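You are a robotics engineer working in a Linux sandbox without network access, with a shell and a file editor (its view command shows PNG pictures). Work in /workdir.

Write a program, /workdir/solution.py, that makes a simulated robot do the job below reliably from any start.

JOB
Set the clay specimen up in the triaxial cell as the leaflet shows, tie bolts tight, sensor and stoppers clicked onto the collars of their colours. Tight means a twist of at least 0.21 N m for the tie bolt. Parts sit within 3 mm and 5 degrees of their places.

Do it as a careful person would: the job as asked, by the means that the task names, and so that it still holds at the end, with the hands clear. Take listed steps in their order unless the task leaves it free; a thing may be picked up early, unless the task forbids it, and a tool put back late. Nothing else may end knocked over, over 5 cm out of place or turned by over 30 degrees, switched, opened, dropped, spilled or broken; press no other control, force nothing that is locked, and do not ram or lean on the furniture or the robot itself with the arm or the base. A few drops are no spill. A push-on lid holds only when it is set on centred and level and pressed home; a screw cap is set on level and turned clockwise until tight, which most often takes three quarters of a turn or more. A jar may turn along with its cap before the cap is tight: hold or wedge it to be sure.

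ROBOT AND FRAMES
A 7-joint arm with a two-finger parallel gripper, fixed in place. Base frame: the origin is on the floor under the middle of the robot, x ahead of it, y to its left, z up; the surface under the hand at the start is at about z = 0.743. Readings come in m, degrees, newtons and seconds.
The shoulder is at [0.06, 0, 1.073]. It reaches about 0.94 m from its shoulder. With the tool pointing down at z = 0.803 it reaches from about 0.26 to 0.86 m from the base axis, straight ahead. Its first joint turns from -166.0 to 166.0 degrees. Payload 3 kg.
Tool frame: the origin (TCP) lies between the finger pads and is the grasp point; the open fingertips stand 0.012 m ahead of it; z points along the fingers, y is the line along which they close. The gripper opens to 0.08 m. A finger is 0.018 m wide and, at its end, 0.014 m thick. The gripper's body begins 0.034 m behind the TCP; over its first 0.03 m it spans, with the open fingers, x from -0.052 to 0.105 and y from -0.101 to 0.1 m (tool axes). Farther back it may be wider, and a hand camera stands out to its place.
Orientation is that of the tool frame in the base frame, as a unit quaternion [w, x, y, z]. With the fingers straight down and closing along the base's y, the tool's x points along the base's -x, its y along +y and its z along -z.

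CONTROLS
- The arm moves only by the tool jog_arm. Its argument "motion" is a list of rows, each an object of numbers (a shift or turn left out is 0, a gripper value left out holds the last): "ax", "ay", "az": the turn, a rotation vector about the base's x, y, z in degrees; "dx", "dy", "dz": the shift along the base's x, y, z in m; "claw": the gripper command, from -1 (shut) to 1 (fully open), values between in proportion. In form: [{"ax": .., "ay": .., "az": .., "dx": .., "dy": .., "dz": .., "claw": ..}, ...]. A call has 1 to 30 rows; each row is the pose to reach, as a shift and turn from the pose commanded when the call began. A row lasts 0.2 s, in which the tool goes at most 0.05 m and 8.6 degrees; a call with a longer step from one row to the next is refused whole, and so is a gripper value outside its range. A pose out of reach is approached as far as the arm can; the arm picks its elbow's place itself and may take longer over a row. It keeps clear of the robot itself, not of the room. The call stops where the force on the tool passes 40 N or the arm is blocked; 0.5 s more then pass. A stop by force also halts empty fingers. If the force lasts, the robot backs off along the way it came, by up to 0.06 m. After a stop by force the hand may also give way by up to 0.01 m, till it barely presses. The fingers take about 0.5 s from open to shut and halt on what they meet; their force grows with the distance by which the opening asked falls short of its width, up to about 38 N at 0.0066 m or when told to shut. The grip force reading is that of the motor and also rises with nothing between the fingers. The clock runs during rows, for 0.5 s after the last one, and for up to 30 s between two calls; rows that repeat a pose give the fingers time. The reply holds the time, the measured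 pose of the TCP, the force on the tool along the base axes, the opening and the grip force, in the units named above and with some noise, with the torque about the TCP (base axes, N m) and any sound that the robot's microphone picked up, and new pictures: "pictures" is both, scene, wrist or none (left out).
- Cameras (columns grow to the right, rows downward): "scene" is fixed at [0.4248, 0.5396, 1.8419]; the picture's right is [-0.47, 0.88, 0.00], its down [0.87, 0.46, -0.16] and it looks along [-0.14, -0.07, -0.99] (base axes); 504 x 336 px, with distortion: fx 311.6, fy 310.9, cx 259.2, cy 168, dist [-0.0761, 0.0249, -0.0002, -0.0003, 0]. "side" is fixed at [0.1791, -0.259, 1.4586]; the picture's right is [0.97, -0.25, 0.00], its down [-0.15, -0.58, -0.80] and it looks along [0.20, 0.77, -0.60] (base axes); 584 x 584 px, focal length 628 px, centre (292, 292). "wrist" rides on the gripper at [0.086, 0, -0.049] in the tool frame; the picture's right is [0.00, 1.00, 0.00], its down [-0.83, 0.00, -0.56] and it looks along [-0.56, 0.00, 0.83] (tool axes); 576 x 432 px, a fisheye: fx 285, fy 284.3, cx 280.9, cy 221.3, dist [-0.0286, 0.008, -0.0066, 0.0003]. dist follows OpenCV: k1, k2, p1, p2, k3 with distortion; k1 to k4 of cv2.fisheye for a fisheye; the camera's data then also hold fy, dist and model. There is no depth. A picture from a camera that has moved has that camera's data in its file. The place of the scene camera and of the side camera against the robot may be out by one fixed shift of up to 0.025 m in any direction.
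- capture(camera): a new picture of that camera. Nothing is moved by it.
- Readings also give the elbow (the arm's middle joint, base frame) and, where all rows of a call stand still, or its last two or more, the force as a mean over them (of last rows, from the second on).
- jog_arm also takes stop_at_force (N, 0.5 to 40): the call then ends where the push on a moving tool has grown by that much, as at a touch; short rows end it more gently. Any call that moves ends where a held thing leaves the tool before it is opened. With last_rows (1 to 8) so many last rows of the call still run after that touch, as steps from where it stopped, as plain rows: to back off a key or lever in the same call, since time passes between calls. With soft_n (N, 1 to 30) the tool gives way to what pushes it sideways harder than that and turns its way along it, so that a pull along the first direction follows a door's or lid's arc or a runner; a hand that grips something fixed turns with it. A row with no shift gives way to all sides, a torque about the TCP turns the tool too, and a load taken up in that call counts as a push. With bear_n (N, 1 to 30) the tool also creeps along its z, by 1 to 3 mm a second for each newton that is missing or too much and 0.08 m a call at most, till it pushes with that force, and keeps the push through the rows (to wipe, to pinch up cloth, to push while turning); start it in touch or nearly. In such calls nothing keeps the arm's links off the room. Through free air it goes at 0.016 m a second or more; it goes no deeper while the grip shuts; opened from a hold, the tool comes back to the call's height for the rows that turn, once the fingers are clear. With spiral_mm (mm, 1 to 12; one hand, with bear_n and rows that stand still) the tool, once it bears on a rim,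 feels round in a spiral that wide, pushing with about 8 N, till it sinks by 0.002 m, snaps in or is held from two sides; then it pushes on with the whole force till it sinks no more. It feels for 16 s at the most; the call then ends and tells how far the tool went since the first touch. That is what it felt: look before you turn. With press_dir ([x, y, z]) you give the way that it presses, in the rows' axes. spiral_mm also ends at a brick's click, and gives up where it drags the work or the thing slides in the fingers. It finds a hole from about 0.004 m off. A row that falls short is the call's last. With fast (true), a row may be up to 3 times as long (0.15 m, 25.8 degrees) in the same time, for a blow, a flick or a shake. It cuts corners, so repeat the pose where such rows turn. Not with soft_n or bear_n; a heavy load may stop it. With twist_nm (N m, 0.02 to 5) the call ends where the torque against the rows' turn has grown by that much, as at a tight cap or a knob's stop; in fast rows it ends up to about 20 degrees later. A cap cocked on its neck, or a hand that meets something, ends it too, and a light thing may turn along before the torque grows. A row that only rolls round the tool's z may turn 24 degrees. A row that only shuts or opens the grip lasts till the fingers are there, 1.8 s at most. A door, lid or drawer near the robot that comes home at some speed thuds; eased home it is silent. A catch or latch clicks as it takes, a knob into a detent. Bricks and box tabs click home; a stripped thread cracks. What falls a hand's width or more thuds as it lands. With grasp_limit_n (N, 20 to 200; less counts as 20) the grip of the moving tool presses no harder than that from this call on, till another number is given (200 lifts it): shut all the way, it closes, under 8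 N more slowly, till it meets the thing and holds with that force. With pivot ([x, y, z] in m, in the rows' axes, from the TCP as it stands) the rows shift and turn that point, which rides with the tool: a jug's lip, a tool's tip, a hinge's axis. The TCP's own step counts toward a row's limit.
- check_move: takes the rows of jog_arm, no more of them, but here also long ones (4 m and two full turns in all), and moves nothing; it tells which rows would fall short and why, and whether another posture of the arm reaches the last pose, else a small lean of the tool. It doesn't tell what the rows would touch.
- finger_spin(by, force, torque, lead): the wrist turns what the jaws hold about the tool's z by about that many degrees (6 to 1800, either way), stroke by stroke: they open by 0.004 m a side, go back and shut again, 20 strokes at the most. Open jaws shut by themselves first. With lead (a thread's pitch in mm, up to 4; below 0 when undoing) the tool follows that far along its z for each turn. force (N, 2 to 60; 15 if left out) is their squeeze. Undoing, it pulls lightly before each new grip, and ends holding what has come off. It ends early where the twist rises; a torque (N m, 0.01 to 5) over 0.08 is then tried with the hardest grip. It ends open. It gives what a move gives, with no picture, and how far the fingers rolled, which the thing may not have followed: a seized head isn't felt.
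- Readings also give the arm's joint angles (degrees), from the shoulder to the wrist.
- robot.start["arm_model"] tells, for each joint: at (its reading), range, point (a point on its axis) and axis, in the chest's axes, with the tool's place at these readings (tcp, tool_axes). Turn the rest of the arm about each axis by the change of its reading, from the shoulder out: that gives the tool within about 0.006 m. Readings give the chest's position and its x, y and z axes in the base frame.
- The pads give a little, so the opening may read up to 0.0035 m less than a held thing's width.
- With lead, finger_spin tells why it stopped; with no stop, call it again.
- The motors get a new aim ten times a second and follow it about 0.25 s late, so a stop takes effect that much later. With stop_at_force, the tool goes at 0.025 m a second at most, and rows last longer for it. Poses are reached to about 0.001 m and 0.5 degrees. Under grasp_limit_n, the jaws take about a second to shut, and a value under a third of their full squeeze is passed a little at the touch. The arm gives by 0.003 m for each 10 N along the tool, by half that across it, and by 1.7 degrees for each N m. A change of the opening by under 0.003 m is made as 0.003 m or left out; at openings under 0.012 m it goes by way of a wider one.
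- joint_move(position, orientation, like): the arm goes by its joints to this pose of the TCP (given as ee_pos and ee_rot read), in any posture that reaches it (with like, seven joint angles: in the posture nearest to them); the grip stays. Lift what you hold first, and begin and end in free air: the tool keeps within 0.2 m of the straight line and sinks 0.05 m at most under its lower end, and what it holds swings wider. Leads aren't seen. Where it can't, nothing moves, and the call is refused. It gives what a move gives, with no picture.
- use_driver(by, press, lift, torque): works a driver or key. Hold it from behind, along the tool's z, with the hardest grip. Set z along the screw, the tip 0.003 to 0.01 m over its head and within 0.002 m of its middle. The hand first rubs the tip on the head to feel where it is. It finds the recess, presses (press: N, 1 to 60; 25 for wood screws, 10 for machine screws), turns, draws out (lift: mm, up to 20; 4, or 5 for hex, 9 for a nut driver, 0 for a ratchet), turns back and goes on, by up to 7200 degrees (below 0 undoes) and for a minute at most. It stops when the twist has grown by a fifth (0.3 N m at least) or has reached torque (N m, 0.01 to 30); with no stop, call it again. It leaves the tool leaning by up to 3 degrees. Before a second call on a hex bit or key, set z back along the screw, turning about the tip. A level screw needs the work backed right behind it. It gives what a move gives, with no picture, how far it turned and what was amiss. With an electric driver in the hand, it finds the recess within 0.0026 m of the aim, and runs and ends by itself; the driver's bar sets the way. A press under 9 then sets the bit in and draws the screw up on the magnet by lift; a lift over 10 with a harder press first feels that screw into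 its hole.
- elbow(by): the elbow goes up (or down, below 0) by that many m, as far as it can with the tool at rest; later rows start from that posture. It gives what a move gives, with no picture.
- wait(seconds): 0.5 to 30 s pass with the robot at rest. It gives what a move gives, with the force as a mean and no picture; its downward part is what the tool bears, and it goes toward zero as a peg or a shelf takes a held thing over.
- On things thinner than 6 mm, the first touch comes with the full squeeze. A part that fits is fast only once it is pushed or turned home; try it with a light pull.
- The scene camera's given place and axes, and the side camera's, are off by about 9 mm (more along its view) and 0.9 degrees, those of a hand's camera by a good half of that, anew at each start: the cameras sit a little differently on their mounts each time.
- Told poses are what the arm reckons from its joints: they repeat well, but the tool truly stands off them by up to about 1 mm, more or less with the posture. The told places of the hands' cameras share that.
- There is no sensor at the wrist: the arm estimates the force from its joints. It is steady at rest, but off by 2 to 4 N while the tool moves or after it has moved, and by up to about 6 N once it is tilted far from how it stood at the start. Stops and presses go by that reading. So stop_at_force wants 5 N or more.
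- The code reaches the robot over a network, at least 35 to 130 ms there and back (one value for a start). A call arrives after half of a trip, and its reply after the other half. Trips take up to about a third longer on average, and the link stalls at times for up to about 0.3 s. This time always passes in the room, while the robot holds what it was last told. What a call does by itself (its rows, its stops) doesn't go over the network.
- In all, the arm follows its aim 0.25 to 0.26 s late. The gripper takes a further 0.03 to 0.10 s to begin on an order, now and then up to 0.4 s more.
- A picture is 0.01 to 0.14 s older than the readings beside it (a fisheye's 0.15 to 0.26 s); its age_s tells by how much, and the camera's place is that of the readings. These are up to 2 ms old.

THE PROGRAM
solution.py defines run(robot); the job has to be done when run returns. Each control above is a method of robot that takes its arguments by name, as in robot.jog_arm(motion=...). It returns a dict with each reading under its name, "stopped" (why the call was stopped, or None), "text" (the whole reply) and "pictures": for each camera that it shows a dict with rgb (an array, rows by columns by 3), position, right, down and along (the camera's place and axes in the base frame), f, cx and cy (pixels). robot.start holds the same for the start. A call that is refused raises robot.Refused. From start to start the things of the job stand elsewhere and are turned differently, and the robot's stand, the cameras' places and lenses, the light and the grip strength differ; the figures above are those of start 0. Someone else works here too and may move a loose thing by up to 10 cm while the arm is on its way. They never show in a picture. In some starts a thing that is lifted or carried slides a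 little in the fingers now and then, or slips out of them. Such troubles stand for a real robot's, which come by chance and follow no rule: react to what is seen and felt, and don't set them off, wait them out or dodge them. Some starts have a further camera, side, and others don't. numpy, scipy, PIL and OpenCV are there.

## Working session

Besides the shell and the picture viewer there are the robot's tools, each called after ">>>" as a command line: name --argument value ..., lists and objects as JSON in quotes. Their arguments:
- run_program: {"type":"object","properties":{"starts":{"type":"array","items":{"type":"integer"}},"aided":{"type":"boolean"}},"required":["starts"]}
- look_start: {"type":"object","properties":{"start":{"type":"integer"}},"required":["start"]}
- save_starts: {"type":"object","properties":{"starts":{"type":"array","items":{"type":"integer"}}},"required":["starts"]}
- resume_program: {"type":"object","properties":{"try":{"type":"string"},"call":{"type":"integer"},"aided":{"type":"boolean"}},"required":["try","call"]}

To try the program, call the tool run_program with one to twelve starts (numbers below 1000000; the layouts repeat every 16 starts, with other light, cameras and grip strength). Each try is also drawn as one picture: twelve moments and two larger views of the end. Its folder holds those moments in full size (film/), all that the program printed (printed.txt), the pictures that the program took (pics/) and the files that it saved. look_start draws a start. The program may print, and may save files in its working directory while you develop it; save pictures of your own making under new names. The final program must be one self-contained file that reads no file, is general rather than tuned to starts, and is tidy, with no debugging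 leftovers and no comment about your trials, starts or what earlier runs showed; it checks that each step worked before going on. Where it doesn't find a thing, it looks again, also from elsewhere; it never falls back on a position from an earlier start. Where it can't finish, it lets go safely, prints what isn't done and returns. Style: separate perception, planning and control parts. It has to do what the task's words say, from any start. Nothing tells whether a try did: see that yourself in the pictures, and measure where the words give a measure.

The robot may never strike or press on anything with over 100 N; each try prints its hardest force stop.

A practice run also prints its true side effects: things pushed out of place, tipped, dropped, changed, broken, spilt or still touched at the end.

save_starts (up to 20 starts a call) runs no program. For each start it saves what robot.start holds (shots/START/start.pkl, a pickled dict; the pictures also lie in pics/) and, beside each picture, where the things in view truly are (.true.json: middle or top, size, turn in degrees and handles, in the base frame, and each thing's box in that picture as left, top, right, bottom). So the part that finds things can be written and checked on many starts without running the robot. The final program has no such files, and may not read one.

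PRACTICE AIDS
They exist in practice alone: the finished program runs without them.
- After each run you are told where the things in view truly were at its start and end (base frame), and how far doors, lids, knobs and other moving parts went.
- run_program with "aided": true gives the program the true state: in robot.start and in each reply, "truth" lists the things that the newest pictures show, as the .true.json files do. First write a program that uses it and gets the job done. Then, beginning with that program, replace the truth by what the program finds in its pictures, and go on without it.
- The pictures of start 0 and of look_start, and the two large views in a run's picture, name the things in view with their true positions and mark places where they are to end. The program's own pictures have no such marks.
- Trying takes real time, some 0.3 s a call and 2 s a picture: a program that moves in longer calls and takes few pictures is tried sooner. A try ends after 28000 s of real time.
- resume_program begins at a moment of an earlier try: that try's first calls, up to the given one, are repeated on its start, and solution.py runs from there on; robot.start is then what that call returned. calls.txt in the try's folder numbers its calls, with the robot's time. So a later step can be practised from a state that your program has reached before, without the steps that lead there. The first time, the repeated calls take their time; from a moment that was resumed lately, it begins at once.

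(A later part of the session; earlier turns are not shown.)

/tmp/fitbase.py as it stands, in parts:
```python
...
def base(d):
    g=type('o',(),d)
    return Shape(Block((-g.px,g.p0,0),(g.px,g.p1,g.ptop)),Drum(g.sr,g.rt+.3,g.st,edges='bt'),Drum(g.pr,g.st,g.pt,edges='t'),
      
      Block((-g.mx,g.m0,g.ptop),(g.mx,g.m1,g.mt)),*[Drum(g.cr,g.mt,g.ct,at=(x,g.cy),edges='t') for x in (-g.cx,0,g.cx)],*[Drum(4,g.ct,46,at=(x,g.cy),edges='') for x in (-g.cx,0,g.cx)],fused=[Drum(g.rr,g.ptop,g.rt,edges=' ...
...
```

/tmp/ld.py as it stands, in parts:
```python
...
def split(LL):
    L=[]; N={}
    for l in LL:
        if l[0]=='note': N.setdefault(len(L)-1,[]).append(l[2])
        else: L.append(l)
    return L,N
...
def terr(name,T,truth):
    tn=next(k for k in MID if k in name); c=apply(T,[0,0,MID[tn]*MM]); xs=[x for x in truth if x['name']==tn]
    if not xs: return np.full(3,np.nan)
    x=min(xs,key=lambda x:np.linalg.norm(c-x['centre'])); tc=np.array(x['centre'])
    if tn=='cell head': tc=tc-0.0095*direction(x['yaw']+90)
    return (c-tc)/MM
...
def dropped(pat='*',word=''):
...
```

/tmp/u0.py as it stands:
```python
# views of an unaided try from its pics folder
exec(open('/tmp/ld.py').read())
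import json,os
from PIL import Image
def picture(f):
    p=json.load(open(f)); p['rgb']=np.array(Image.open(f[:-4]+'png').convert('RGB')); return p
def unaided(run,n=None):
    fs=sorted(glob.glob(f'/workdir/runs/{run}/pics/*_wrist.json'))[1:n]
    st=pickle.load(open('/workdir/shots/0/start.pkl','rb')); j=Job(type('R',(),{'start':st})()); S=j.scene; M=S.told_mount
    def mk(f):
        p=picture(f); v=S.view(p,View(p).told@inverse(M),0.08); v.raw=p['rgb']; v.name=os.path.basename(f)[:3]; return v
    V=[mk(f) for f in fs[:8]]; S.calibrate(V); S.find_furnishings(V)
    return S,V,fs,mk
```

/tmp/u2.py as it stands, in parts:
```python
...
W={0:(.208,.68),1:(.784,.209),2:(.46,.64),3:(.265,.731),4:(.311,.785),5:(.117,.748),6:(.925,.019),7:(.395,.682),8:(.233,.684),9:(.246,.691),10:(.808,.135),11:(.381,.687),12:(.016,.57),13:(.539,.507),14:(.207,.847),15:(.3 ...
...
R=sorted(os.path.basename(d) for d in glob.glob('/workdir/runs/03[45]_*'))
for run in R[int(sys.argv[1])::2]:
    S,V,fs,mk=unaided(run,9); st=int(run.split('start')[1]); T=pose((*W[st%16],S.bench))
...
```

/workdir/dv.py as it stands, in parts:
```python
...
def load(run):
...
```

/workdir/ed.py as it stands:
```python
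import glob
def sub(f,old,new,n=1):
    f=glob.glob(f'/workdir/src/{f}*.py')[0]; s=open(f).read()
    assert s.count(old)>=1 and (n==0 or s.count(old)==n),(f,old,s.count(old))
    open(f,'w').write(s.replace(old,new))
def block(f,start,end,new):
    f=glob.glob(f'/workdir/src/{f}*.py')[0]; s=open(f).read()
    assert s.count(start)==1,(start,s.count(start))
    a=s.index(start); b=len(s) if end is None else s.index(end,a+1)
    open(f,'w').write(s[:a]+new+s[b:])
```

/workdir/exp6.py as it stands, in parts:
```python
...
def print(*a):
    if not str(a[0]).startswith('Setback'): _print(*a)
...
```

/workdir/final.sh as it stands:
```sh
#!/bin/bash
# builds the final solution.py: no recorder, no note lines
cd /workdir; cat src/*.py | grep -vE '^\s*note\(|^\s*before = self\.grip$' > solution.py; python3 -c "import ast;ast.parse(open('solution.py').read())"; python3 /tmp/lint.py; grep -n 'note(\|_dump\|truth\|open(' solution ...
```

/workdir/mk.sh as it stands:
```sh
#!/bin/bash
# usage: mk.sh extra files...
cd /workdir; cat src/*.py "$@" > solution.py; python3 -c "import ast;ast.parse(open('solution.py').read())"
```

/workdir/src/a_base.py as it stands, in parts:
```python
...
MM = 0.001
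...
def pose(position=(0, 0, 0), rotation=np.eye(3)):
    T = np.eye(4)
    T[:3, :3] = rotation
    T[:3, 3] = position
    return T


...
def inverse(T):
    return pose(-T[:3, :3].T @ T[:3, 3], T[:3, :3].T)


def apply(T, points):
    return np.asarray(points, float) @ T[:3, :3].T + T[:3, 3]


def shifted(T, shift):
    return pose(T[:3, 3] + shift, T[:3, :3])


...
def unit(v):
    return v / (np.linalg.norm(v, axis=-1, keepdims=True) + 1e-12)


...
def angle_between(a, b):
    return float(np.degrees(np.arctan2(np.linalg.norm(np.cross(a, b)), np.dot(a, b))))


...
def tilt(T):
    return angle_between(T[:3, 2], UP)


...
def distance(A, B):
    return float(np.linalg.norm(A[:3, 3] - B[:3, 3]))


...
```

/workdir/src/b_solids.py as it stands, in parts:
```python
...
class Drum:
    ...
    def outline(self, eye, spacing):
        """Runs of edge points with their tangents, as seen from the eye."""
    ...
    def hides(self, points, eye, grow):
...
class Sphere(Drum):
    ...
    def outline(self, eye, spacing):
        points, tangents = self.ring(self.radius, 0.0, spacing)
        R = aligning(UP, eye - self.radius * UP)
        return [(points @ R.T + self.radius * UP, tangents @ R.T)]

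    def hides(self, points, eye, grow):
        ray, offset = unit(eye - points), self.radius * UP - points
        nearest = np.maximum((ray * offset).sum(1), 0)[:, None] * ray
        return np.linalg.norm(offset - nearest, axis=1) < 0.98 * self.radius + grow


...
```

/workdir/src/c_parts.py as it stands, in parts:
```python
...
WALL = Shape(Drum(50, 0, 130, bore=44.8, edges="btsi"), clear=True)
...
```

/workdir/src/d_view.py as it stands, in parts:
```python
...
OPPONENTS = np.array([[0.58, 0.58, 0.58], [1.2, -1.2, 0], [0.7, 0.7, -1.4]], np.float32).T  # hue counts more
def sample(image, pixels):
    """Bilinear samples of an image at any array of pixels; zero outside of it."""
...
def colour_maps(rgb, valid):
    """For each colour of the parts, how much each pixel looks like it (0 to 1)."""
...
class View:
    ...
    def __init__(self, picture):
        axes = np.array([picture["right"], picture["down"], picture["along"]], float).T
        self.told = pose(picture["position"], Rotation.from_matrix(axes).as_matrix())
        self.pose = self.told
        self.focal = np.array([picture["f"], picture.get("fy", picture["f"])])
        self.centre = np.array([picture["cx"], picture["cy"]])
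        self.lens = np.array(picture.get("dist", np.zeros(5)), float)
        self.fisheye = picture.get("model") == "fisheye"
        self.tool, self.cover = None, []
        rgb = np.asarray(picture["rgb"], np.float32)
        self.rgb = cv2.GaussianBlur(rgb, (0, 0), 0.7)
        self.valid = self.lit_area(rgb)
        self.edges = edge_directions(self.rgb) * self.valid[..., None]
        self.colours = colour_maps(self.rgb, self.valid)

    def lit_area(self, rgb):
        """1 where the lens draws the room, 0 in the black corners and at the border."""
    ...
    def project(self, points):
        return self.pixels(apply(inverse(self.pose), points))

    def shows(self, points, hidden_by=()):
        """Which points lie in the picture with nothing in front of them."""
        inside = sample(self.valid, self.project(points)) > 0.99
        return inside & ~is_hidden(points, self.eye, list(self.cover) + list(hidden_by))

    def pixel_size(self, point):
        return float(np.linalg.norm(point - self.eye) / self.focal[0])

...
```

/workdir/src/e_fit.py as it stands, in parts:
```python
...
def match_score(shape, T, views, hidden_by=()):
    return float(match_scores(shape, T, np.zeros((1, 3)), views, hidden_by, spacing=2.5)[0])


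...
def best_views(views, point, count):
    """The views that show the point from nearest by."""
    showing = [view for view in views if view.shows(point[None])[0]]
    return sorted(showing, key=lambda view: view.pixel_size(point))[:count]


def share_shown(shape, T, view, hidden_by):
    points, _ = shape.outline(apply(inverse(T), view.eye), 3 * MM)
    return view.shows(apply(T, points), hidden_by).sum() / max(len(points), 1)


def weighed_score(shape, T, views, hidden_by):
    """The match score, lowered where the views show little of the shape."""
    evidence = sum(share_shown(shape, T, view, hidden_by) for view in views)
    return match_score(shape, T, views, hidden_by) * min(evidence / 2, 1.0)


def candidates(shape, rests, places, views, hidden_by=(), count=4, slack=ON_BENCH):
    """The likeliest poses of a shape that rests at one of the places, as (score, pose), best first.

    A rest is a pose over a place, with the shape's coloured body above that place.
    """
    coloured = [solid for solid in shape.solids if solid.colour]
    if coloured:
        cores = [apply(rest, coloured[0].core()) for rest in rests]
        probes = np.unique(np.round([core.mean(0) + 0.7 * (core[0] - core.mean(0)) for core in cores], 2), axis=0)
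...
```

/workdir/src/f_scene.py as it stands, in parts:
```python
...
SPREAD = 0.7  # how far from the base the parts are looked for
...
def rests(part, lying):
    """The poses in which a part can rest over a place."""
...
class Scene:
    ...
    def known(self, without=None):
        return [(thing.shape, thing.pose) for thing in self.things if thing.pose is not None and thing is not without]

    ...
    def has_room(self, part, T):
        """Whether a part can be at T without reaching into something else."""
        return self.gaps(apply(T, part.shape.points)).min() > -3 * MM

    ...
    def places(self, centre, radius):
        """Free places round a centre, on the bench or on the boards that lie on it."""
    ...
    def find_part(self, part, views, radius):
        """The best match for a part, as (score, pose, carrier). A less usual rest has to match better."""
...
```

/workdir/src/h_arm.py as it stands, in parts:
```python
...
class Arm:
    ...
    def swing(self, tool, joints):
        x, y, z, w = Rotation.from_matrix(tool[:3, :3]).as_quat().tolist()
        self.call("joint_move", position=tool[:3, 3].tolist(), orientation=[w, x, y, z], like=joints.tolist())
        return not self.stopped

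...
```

```bash
cd /workdir && python3 - <<'E'
from ed import *
sub('d_','''        self.colours = colour_maps(self.rgb, self.valid)
''','''        self.colours = colour_maps(self.rgb, self.valid)
        self.hues = np.log(cv2.GaussianBlur(self.rgb, (0, 0), 1.5) + 4) @ OPPONENTS[:, 1:]
''')
block('e_','def weighed_score','def candidates','''def tint(shape, T, views):
    """How evenly a clear shape changes the hue of what lies behind it, all along its silhouette (0 to 1)."""
    agreement, count = 0.0, 10
    for view in views:
        eye = apply(inverse(T), view.eye)
        points, tangents = shape.outline(eye, 6 * MM)
        aside = unit(np.cross(points - eye, tangents)) * (2 * MM + 2 * view.pixel_size(T[:3, 3]))
        left, right = points + aside, points - aside
        behind_left, behind_right = (shape.hides(eye + 9 * (side - eye), eye, 0) for side in (left, right))
        left, right = apply(T, left), apply(T, right)
        changes = sample(view.hues, view.project(left)) - sample(view.hues, view.project(right))
        changes[behind_right] *= -1
        changes = changes[(behind_left != behind_right) & view.shows(left) & view.shows(right)]
        agreement += np.linalg.norm((changes / np.hypot(np.linalg.norm(changes, axis=1), 0.02)[:, None]).sum(0))
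        count += len(changes)
    return agreement / count


def weighed_score(shape, T, views, hidden_by):
    """The match score, lowered where the views show little of the shape. A clear one is also judged by its tint."""
    evidence = sum(share_shown(shape, T, view, hidden_by) for view in views)
    score = match_score(shape, T, views, hidden_by) * min(evidence / 2, 1.0)
    return score * (0.6 + tint(shape, T, views)) if shape.clear else score


''')
E
./mk.sh rec.py; cat replay.py | head -20
cat > /tmp/u5.py <<'E'
src=open('/tmp/u2.py').read(); exec(src[:src.index('for run in R')])
for run in R[int(sys.argv[1])::3]:
    S,V,fs,mk=unaided(run,60); st=int(run.split('start')[1]); T=pose((*W[st%16],S.bench)); wall=S.kinds['wall'][0]
    pl=S.places(S.base.pose[:3,3],SPREAD)
    C=[(sc*(1 if S.has_room(wall,c) else .7),c) for sc,c in candidates(WALL,[np.eye(4)],pl,V,S.known())]
    tr=[(sc,c) for sc,c in C if distance(c,T)<.006]
    o='%d survey %.2f/%.2f'%(st,max([sc for sc,c in tr],default=0),max([sc for sc,c in C if distance(c,T)>.006],default=0))
    # close views: those that look at the wall's foot from about .25
    pt=T[:3,3]+[0,0,.02]; near=[]
    for f in fs[8:]:
        p=json.load(open(f)); d=pt-p['position']
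        if .23<np.linalg.norm(d)<.41 and np.abs(np.array([0,12,24])-angle_between(d,p['along'])).min()<2.5 and len(near)<4: near.append(mk(f))
    if near and tr:
        wall.last_seen=tr[0][1]; sc,c,_=S.find_part(wall,near,.02)
        o+='  close(%d) %.2f raw %.2f off %.1f'%(len(near),sc,match_score(WALL,c,near,S.known()),distance(c,T)/MM)
    print(o,flush=True)
E
nproc; for i in 0 1 2; do timeout 560 python3 /tmp/u5.py $i > /tmp/u5_$i.txt 2>&1 & done; wait; cat /tmp/u5_?.txt
```

```text
# exec this; replay(dir, upto) -> job ; VIEWS = [(call, view)], NOTES
import sys; sys.path.insert(0,'/workdir')
from dv import *
import time,traceback
exec(compile(''.join(open(f).read() for f in sorted(glob.glob('/workdir/src/*.py'))),'/workdir/solution.py','exec'))
np.set_printoptions(suppress=True,linewidth=200,precision=3)
class End(BaseException): pass
class Fake:
    class Refused(Exception): pass
    def __init__(s,L,upto): s.L=[l for l in L if l[0]!='note']; s.start=s.L[0][2]; s.n=0; s.upto=upto
    def __getattr__(s,name):
        def call(**kw):
            if s.n+1>=len(s.L) or s.n>=s.upto: raise End
            if s.L[s.n+1][0]!=name or ('pictures' in kw)!=('pictures' in s.L[s.n+1][1]): print('diverged at',s.n+1); raise End
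            s.n+=1; r=s.L[s.n][2]
            if isinstance(r,str): raise s.Refused(r)
            return r
        return call
NOTES=[]; VIEWS=[]
def note(*a): NOTES.append(a)
2
80 survey 0.57/0.16  close(2) 0.37 raw 0.41 off 1.3
83 survey 0.56/0.16  close(4) 0.59 raw 0.43 off 0.6
86 survey 0.69/0.17  close(4) 0.60 raw 0.44 off 1.1
89 survey 0.57/0.15  close(4) 0.52 raw 0.41 off 0.8
123458 survey 0.62/0.20  close(4) 0.59 raw 0.43 off 0.6
31416 survey 0.65/0.23  close(4) 0.57 raw 0.41 off 0.5
693147 survey 0.45/0.21  close(3) 0.32 raw 0.31 off 72.6
93 survey 0.75/0.14  close(1) 0.22 raw 0.52 off 101.1
81 survey 0.46/0.18  close(2) 0.36 raw 0.36 off 0.6
84 survey 0.44/0.15  close(4) 0.55 raw 0.40 off 0.6
87 survey 0.50/0.12  close(3) 0.24 raw 0.31 off 141.4
90 survey 0.50/0.14  close(1) 0.28 raw 0.44 off 1.8
141421 survey 0.67/0.13  close(1) 0.27 raw 0.49 off 96.0
412310 survey 0.54/0.20  close(4) 0.50 raw 0.41 off 0.6
866025 survey 0.55/0.21  close(4) 0.20 raw 0.18 off 159.5
94 survey 0.57/0.17  close(4) 0.54 raw 0.45 off 0.3
82 survey 0.51/0.14  close(3) 0.61 raw 0.47 off 1.1
85 survey 0.37/0.16  close(4) 0.52 raw 0.38 off 1.3
88 survey 0.44/0.18  close(4) 0.48 raw 0.38 off 0.2
91 survey 0.61/0.16  close(2) 0.25 raw 0.33 off 0.5
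271828 survey 0.42/0.15  close(4) 0.41 raw 0.29 off 0.7
577215 survey 0.51/0.15  close(4) 0.41 raw 0.31 off 0.6
92 survey 0.45/0.17  close(4) 0.48 raw 0.44 off 0.9
95 survey 0.37/0.16  close(4) 0.29 raw 0.22 off 0.8
```

```bash
cd /workdir && cat > /tmp/u6.py <<'E'
src=open('/tmp/u2.py').read(); exec(src[:src.index('for run in R')])
for run in [r for r in R if int(r.split('start')[1]) in (693147,93,87,141421,866025,91,80,90)][int(sys.argv[1])::2]:
    S,V,fs,mk=unaided(run,60); st=int(run.split('start')[1]); T=pose((*W[st%16],S.bench)); wall=S.kinds['wall'][0]
    A=[mk(f) for f in fs[8:40]]; pt=T[:3,3]+[0,0,.02]
    print(st,[(v.name,round(v.pixel_size(pt)/MM,2),round(float(share_shown(WALL,T,v,S.known())),1),round(match_score(WALL,T,[v],S.known()),2),round(float(tint(WALL,T,[v])),2)) for v in A if v.shows(pt[None]) and v.pixel_size(pt)<1.25*MM])
E
for i in 0 1; do timeout 560 python3 /tmp/u6.py $i > /tmp/u6_$i.txt 2>&1 & done; wait; cat /tmp/u6_?.txt | sed "s/'//g; s/, / /g"
```

```text
80 [(029 0.81 0.6 0.39 0.61) (032 0.79 0.6 0.48 0.84) (034 0.98 0.8 0.35 0.52) (037 1.1 0.8 0.49 0.6) (060 1.08 0.6 0.46 0.8) (068 1.19 0.5 0.53 0.64) (070 0.95 0.6 0.43 0.72) (091 0.94 0.3 0.39 0.73) (093 0.92 0.3 0.38 0.7) (095 0.91 0.3 0.36 0.7) (106 1.12 0.6 0.46 0.79) (112 0.88 0.4 0.38 0.62) (114 0.8 0.4 0.28 0.35) (118 0.8 0.4 0.27 0.52) (120 0.82 0.4 0.19 0.41)]
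90 [(028 0.68 0.6 0.53 0.37) (030 0.71 0.7 0.37 0.78) (033 0.99 0.9 0.4 0.71) (036 1.13 0.7 0.46 0.65) (041 1.17 0.7 0.44 0.45) (049 1.19 0.9 0.39 0.84) (070 1.06 0.6 0.42 0.81) (114 1.17 0.4 0.5 0.77) (117 1.11 0.3 0.47 0.27) (120 1.11 0.3 0.46 0.26) (122 1.13 0.3 0.3 0.39)]
141421 [(033 0.8 0.5 0.65 0.78) (035 1.01 0.8 0.37 0.73) (038 1.14 0.7 0.44 0.64) (041 1.06 0.7 0.34 0.86) (043 0.95 1.0 0.41 0.63) (046 0.78 0.6 0.47 0.41) (048 0.82 0.9 0.38 0.74) (082 0.94 0.6 0.5 0.75) (103 1.09 0.4 0.38 0.61) (105 1.07 0.3 0.33 0.77) (107 1.07 0.3 0.34 0.77) (118 1.12 0.6 0.44 0.65)]
866025 [(031 0.79 0.6 0.58 0.87) (033 0.79 0.6 0.59 0.87) (036 0.99 0.9 0.43 0.8) (039 1.13 0.7 0.44 0.82) (076 1.11 0.8 0.43 0.49) (083 1.06 1.0 0.37 0.7) (090 1.1 0.6 0.48 0.59) (092 0.87 0.7 0.46 0.61) (114 0.96 0.4 0.15 0.15) (116 0.94 0.3 0.26 0.15)]
87 [(027 0.79 0.6 0.58 0.83) (030 0.89 0.8 0.31 0.87) (032 1.14 0.6 0.41 0.78) (072 1.25 0.4 0.4 0.76) (074 1.1 0.6 0.44 0.8) (077 0.82 0.4 0.25 0.71) (110 0.87 0.4 0.28 0.68) (112 1.19 0.3 0.34 0.79)]
91 [(031 0.9 0.5 0.55 0.77) (033 1.18 0.9 0.48 0.88) (041 1.12 0.6 0.57 0.79) (078 1.21 0.7 0.47 0.74) (080 1.04 0.8 0.47 0.73) (083 0.76 0.4 0.4 0.71) (115 0.81 0.4 0.43 0.77) (118 1.14 0.5 0.53 0.79)]
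693147 [(034 0.9 0.5 0.42 0.79) (036 1.19 0.8 0.42 0.87) (044 1.12 0.6 0.44 0.83) (080 1.21 0.7 0.36 0.75) (082 1.03 0.8 0.39 0.68) (084 0.76 0.4 0.27 0.75) (105 0.9 0.4 0.33 0.68) (107 0.88 0.3 0.33 0.67) (109 0.87 0.3 0.33 0.68) (117 0.81 0.4 0.28 0.75)]
93 [(031 0.8 0.5 0.61 0.75) (034 1.01 0.8 0.36 0.73) (037 1.07 0.9 0.44 0.63) (040 1.11 0.6 0.52 0.78) (042 0.95 1.0 0.46 0.62) (045 0.78 0.6 0.53 0.44) (047 0.82 0.9 0.41 0.71) (081 0.94 0.6 0.53 0.79) (101 0.8 0.2 0.45 0.67) (116 1.12 0.5 0.38 0.69)]
```

```bash
cd /workdir && grep -n "def tint" src/e_fit.py && cat > /tmp/u7.py <<'E'
src=open('/tmp/u2.py').read(); exec(src[:src.index('for run in R')])
for run in R[int(sys.argv[1])::2]:
    S,V,fs,mk=unaided(run,60); st=int(run.split('start')[1]); T=pose((*W[st%16],S.bench)); wall=S.kinds['wall'][0]
    fs=sorted(glob.glob(f'/workdir/runs/{run}/pics/*_wrist.json'),key=lambda f:int(os.path.basename(f).split('_')[0]))[1:]
    A=V+[mk(f) for f in fs[8:26]]; pt=T[:3,3]+[0,0,.02]
    near=[v for v in best_views(A,pt,4) if v.pixel_size(pt)<1.45*MM and v.shows(pt[None],S.known())]
    wall.last_seen=shifted(T,(.002,-.002,0)); sc,c,_=S.find_part(wall,near,.02)
    ly=max(s for s,_ in candidates(WALL,rests(wall,True),S.places(pt,.1),near,S.known()))
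    print('%d close(%d) %.2f raw %.2f off %.1f  lying %.2f'%(st,len(near),sc,match_score(WALL,c,near,S.known()),distance(c,T)/MM,ly),flush=True)
E
for i in 0 1; do timeout 570 python3 /tmp/u7.py $i > /tmp/u7_$i.txt 2>&1 & done; wait; cat /tmp/u7_?.txt
```

```text
146:def tint(shape, T, views):
80 close(4) 0.71 raw 0.53 off 1.6  lying 0.17
82 close(4) 0.55 raw 0.40 off 1.4  lying 0.25
84 close(4) 0.42 raw 0.31 off 0.9  lying 0.17
86 close(4) 0.60 raw 0.44 off 1.1  lying 0.26
88 close(4) 0.56 raw 0.46 off 0.3  lying 0.26
90 close(4) 0.62 raw 0.45 off 0.9  lying 0.20
123458 close(4) 0.58 raw 0.40 off 0.5  lying 0.23
271828 close(4) 0.41 raw 0.29 off 0.7  lying 0.12
412310 close(4) 0.52 raw 0.45 off 0.5  lying 0.20
693147 close(4) 0.59 raw 0.39 off 0.7  lying 0.27
92 close(4) 0.46 raw 0.45 off 1.0  lying 0.23
94 close(4) 0.46 raw 0.45 off 0.3  lying 0.15
81 close(4) 0.45 raw 0.34 off 0.6  lying 0.21
83 close(4) 0.58 raw 0.42 off 0.5  lying 0.18
85 close(4) 0.50 raw 0.41 off 1.2  lying 0.18
87 close(4) 0.59 raw 0.39 off 0.2  lying 0.27
89 close(4) 0.55 raw 0.46 off 0.5  lying 0.19
91 close(4) 0.75 raw 0.50 off 0.5  lying 0.29
141421 close(4) 0.62 raw 0.47 off 0.5  lying 0.22
31416 close(4) 0.58 raw 0.44 off 0.4  lying 0.18
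577215 close(4) 0.48 raw 0.36 off 0.6  lying 0.15
866025 close(4) 0.71 raw 0.51 off 0.2  lying 0.28
93 close(4) 0.68 raw 0.52 off 0.8  lying 0.23
95 close(4) 0.29 raw 0.23 off 1.0  lying 0.14
```

```bash
cd /workdir && cat > /tmp/u8.py <<'E'
exec(open('/tmp/ld.py').read())
real=tint
for name,S,part,views,tr in dropped('*','wall'):
    o=[]
    for f in (lambda *a:0.4, real):
        tint=f
        sc,T,c=S.find_part(part,views,0.2)
        o.append('%.2f tilt %3d err %s'%(sc,tilt(T),'?' if tr is None else round(np.linalg.norm(terr(part.name,T,[tr])))))
    print(name,len(views),'true tilt',tr and round(tr['tilt']),'| old',o[0],'| new',o[1],flush=True)
E
timeout 570 python3 /tmp/u8.py
```

```text
23_0_0236 3 true tilt 0 | old 0.39 tilt   0 err 1 | new 0.40 tilt   0 err 1
23_1_0233 3 true tilt 0 | old 0.39 tilt   0 err 1 | new 0.55 tilt   0 err 1
23_3_0198 3 true tilt 0 | old 0.34 tilt   0 err 1 | new 0.46 tilt   0 err 1
23_5_0257 3 true tilt 0 | old 0.33 tilt   0 err 1 | new 0.43 tilt   0 err 1
25_40_0292 3 true tilt 0 | old 0.41 tilt   0 err 1 | new 0.53 tilt   0 err 1
25_41_0171 3 true tilt 0 | old 0.39 tilt   0 err 1 | new 0.48 tilt   0 err 1
25_43_0337 3 true tilt 0 | old 0.41 tilt   0 err 1 | new 0.41 tilt   0 err 1
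25_44_0807 3 true tilt 0 | old 0.43 tilt   0 err 2 | new 0.43 tilt   0 err 2
25_45_0332 3 true tilt 0 | old 0.39 tilt   0 err 0 | new 0.45 tilt   0 err 0
25_46_0327 3 true tilt 0 | old 0.44 tilt   0 err 1 | new 0.44 tilt   0 err 1
25_47_0342 3 true tilt 0 | old 0.43 tilt   0 err 1 | new 0.43 tilt   0 err 1
25_48_0361 3 true tilt 90 | old 0.24 tilt   0 err 125 | new 0.24 tilt   0 err 125
25_49_0224 3 true tilt 0 | old 0.37 tilt   0 err 1 | new 0.47 tilt   0 err 1
25_50_0326 3 true tilt 0 | old 0.48 tilt   0 err 1 | new 0.48 tilt   0 err 1
27_51_0364 3 true tilt 90 | old 0.31 tilt  90 err 1 | new 0.38 tilt  90 err 1
27_52_0325 3 true tilt 0 | old 0.39 tilt   0 err 2 | new 0.52 tilt   0 err 2
27_53_0364 3 true tilt 90 | old 0.23 tilt  90 err 266 | new 0.22 tilt  90 err 266
27_54_0487 3 true tilt 10 | old 0.34 tilt  89 err 230 | new 0.34 tilt  89 err 230
27_55_0529 3 true tilt 90 | old 0.32 tilt  90 err 142 | new 0.39 tilt  90 err 1
27_56_0158 3 true tilt 90 | old 0.31 tilt  90 err 2 | new 0.41 tilt  90 err 2
27_57_0153 3 true tilt 0 | old 0.52 tilt   0 err 1 | new 0.65 tilt   0 err 1
```

```bash
cd /workdir && ./final.sh && mkdir -p old/v11 && cp src/*.py old/v11/
```

```text
2427 solution.py
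```

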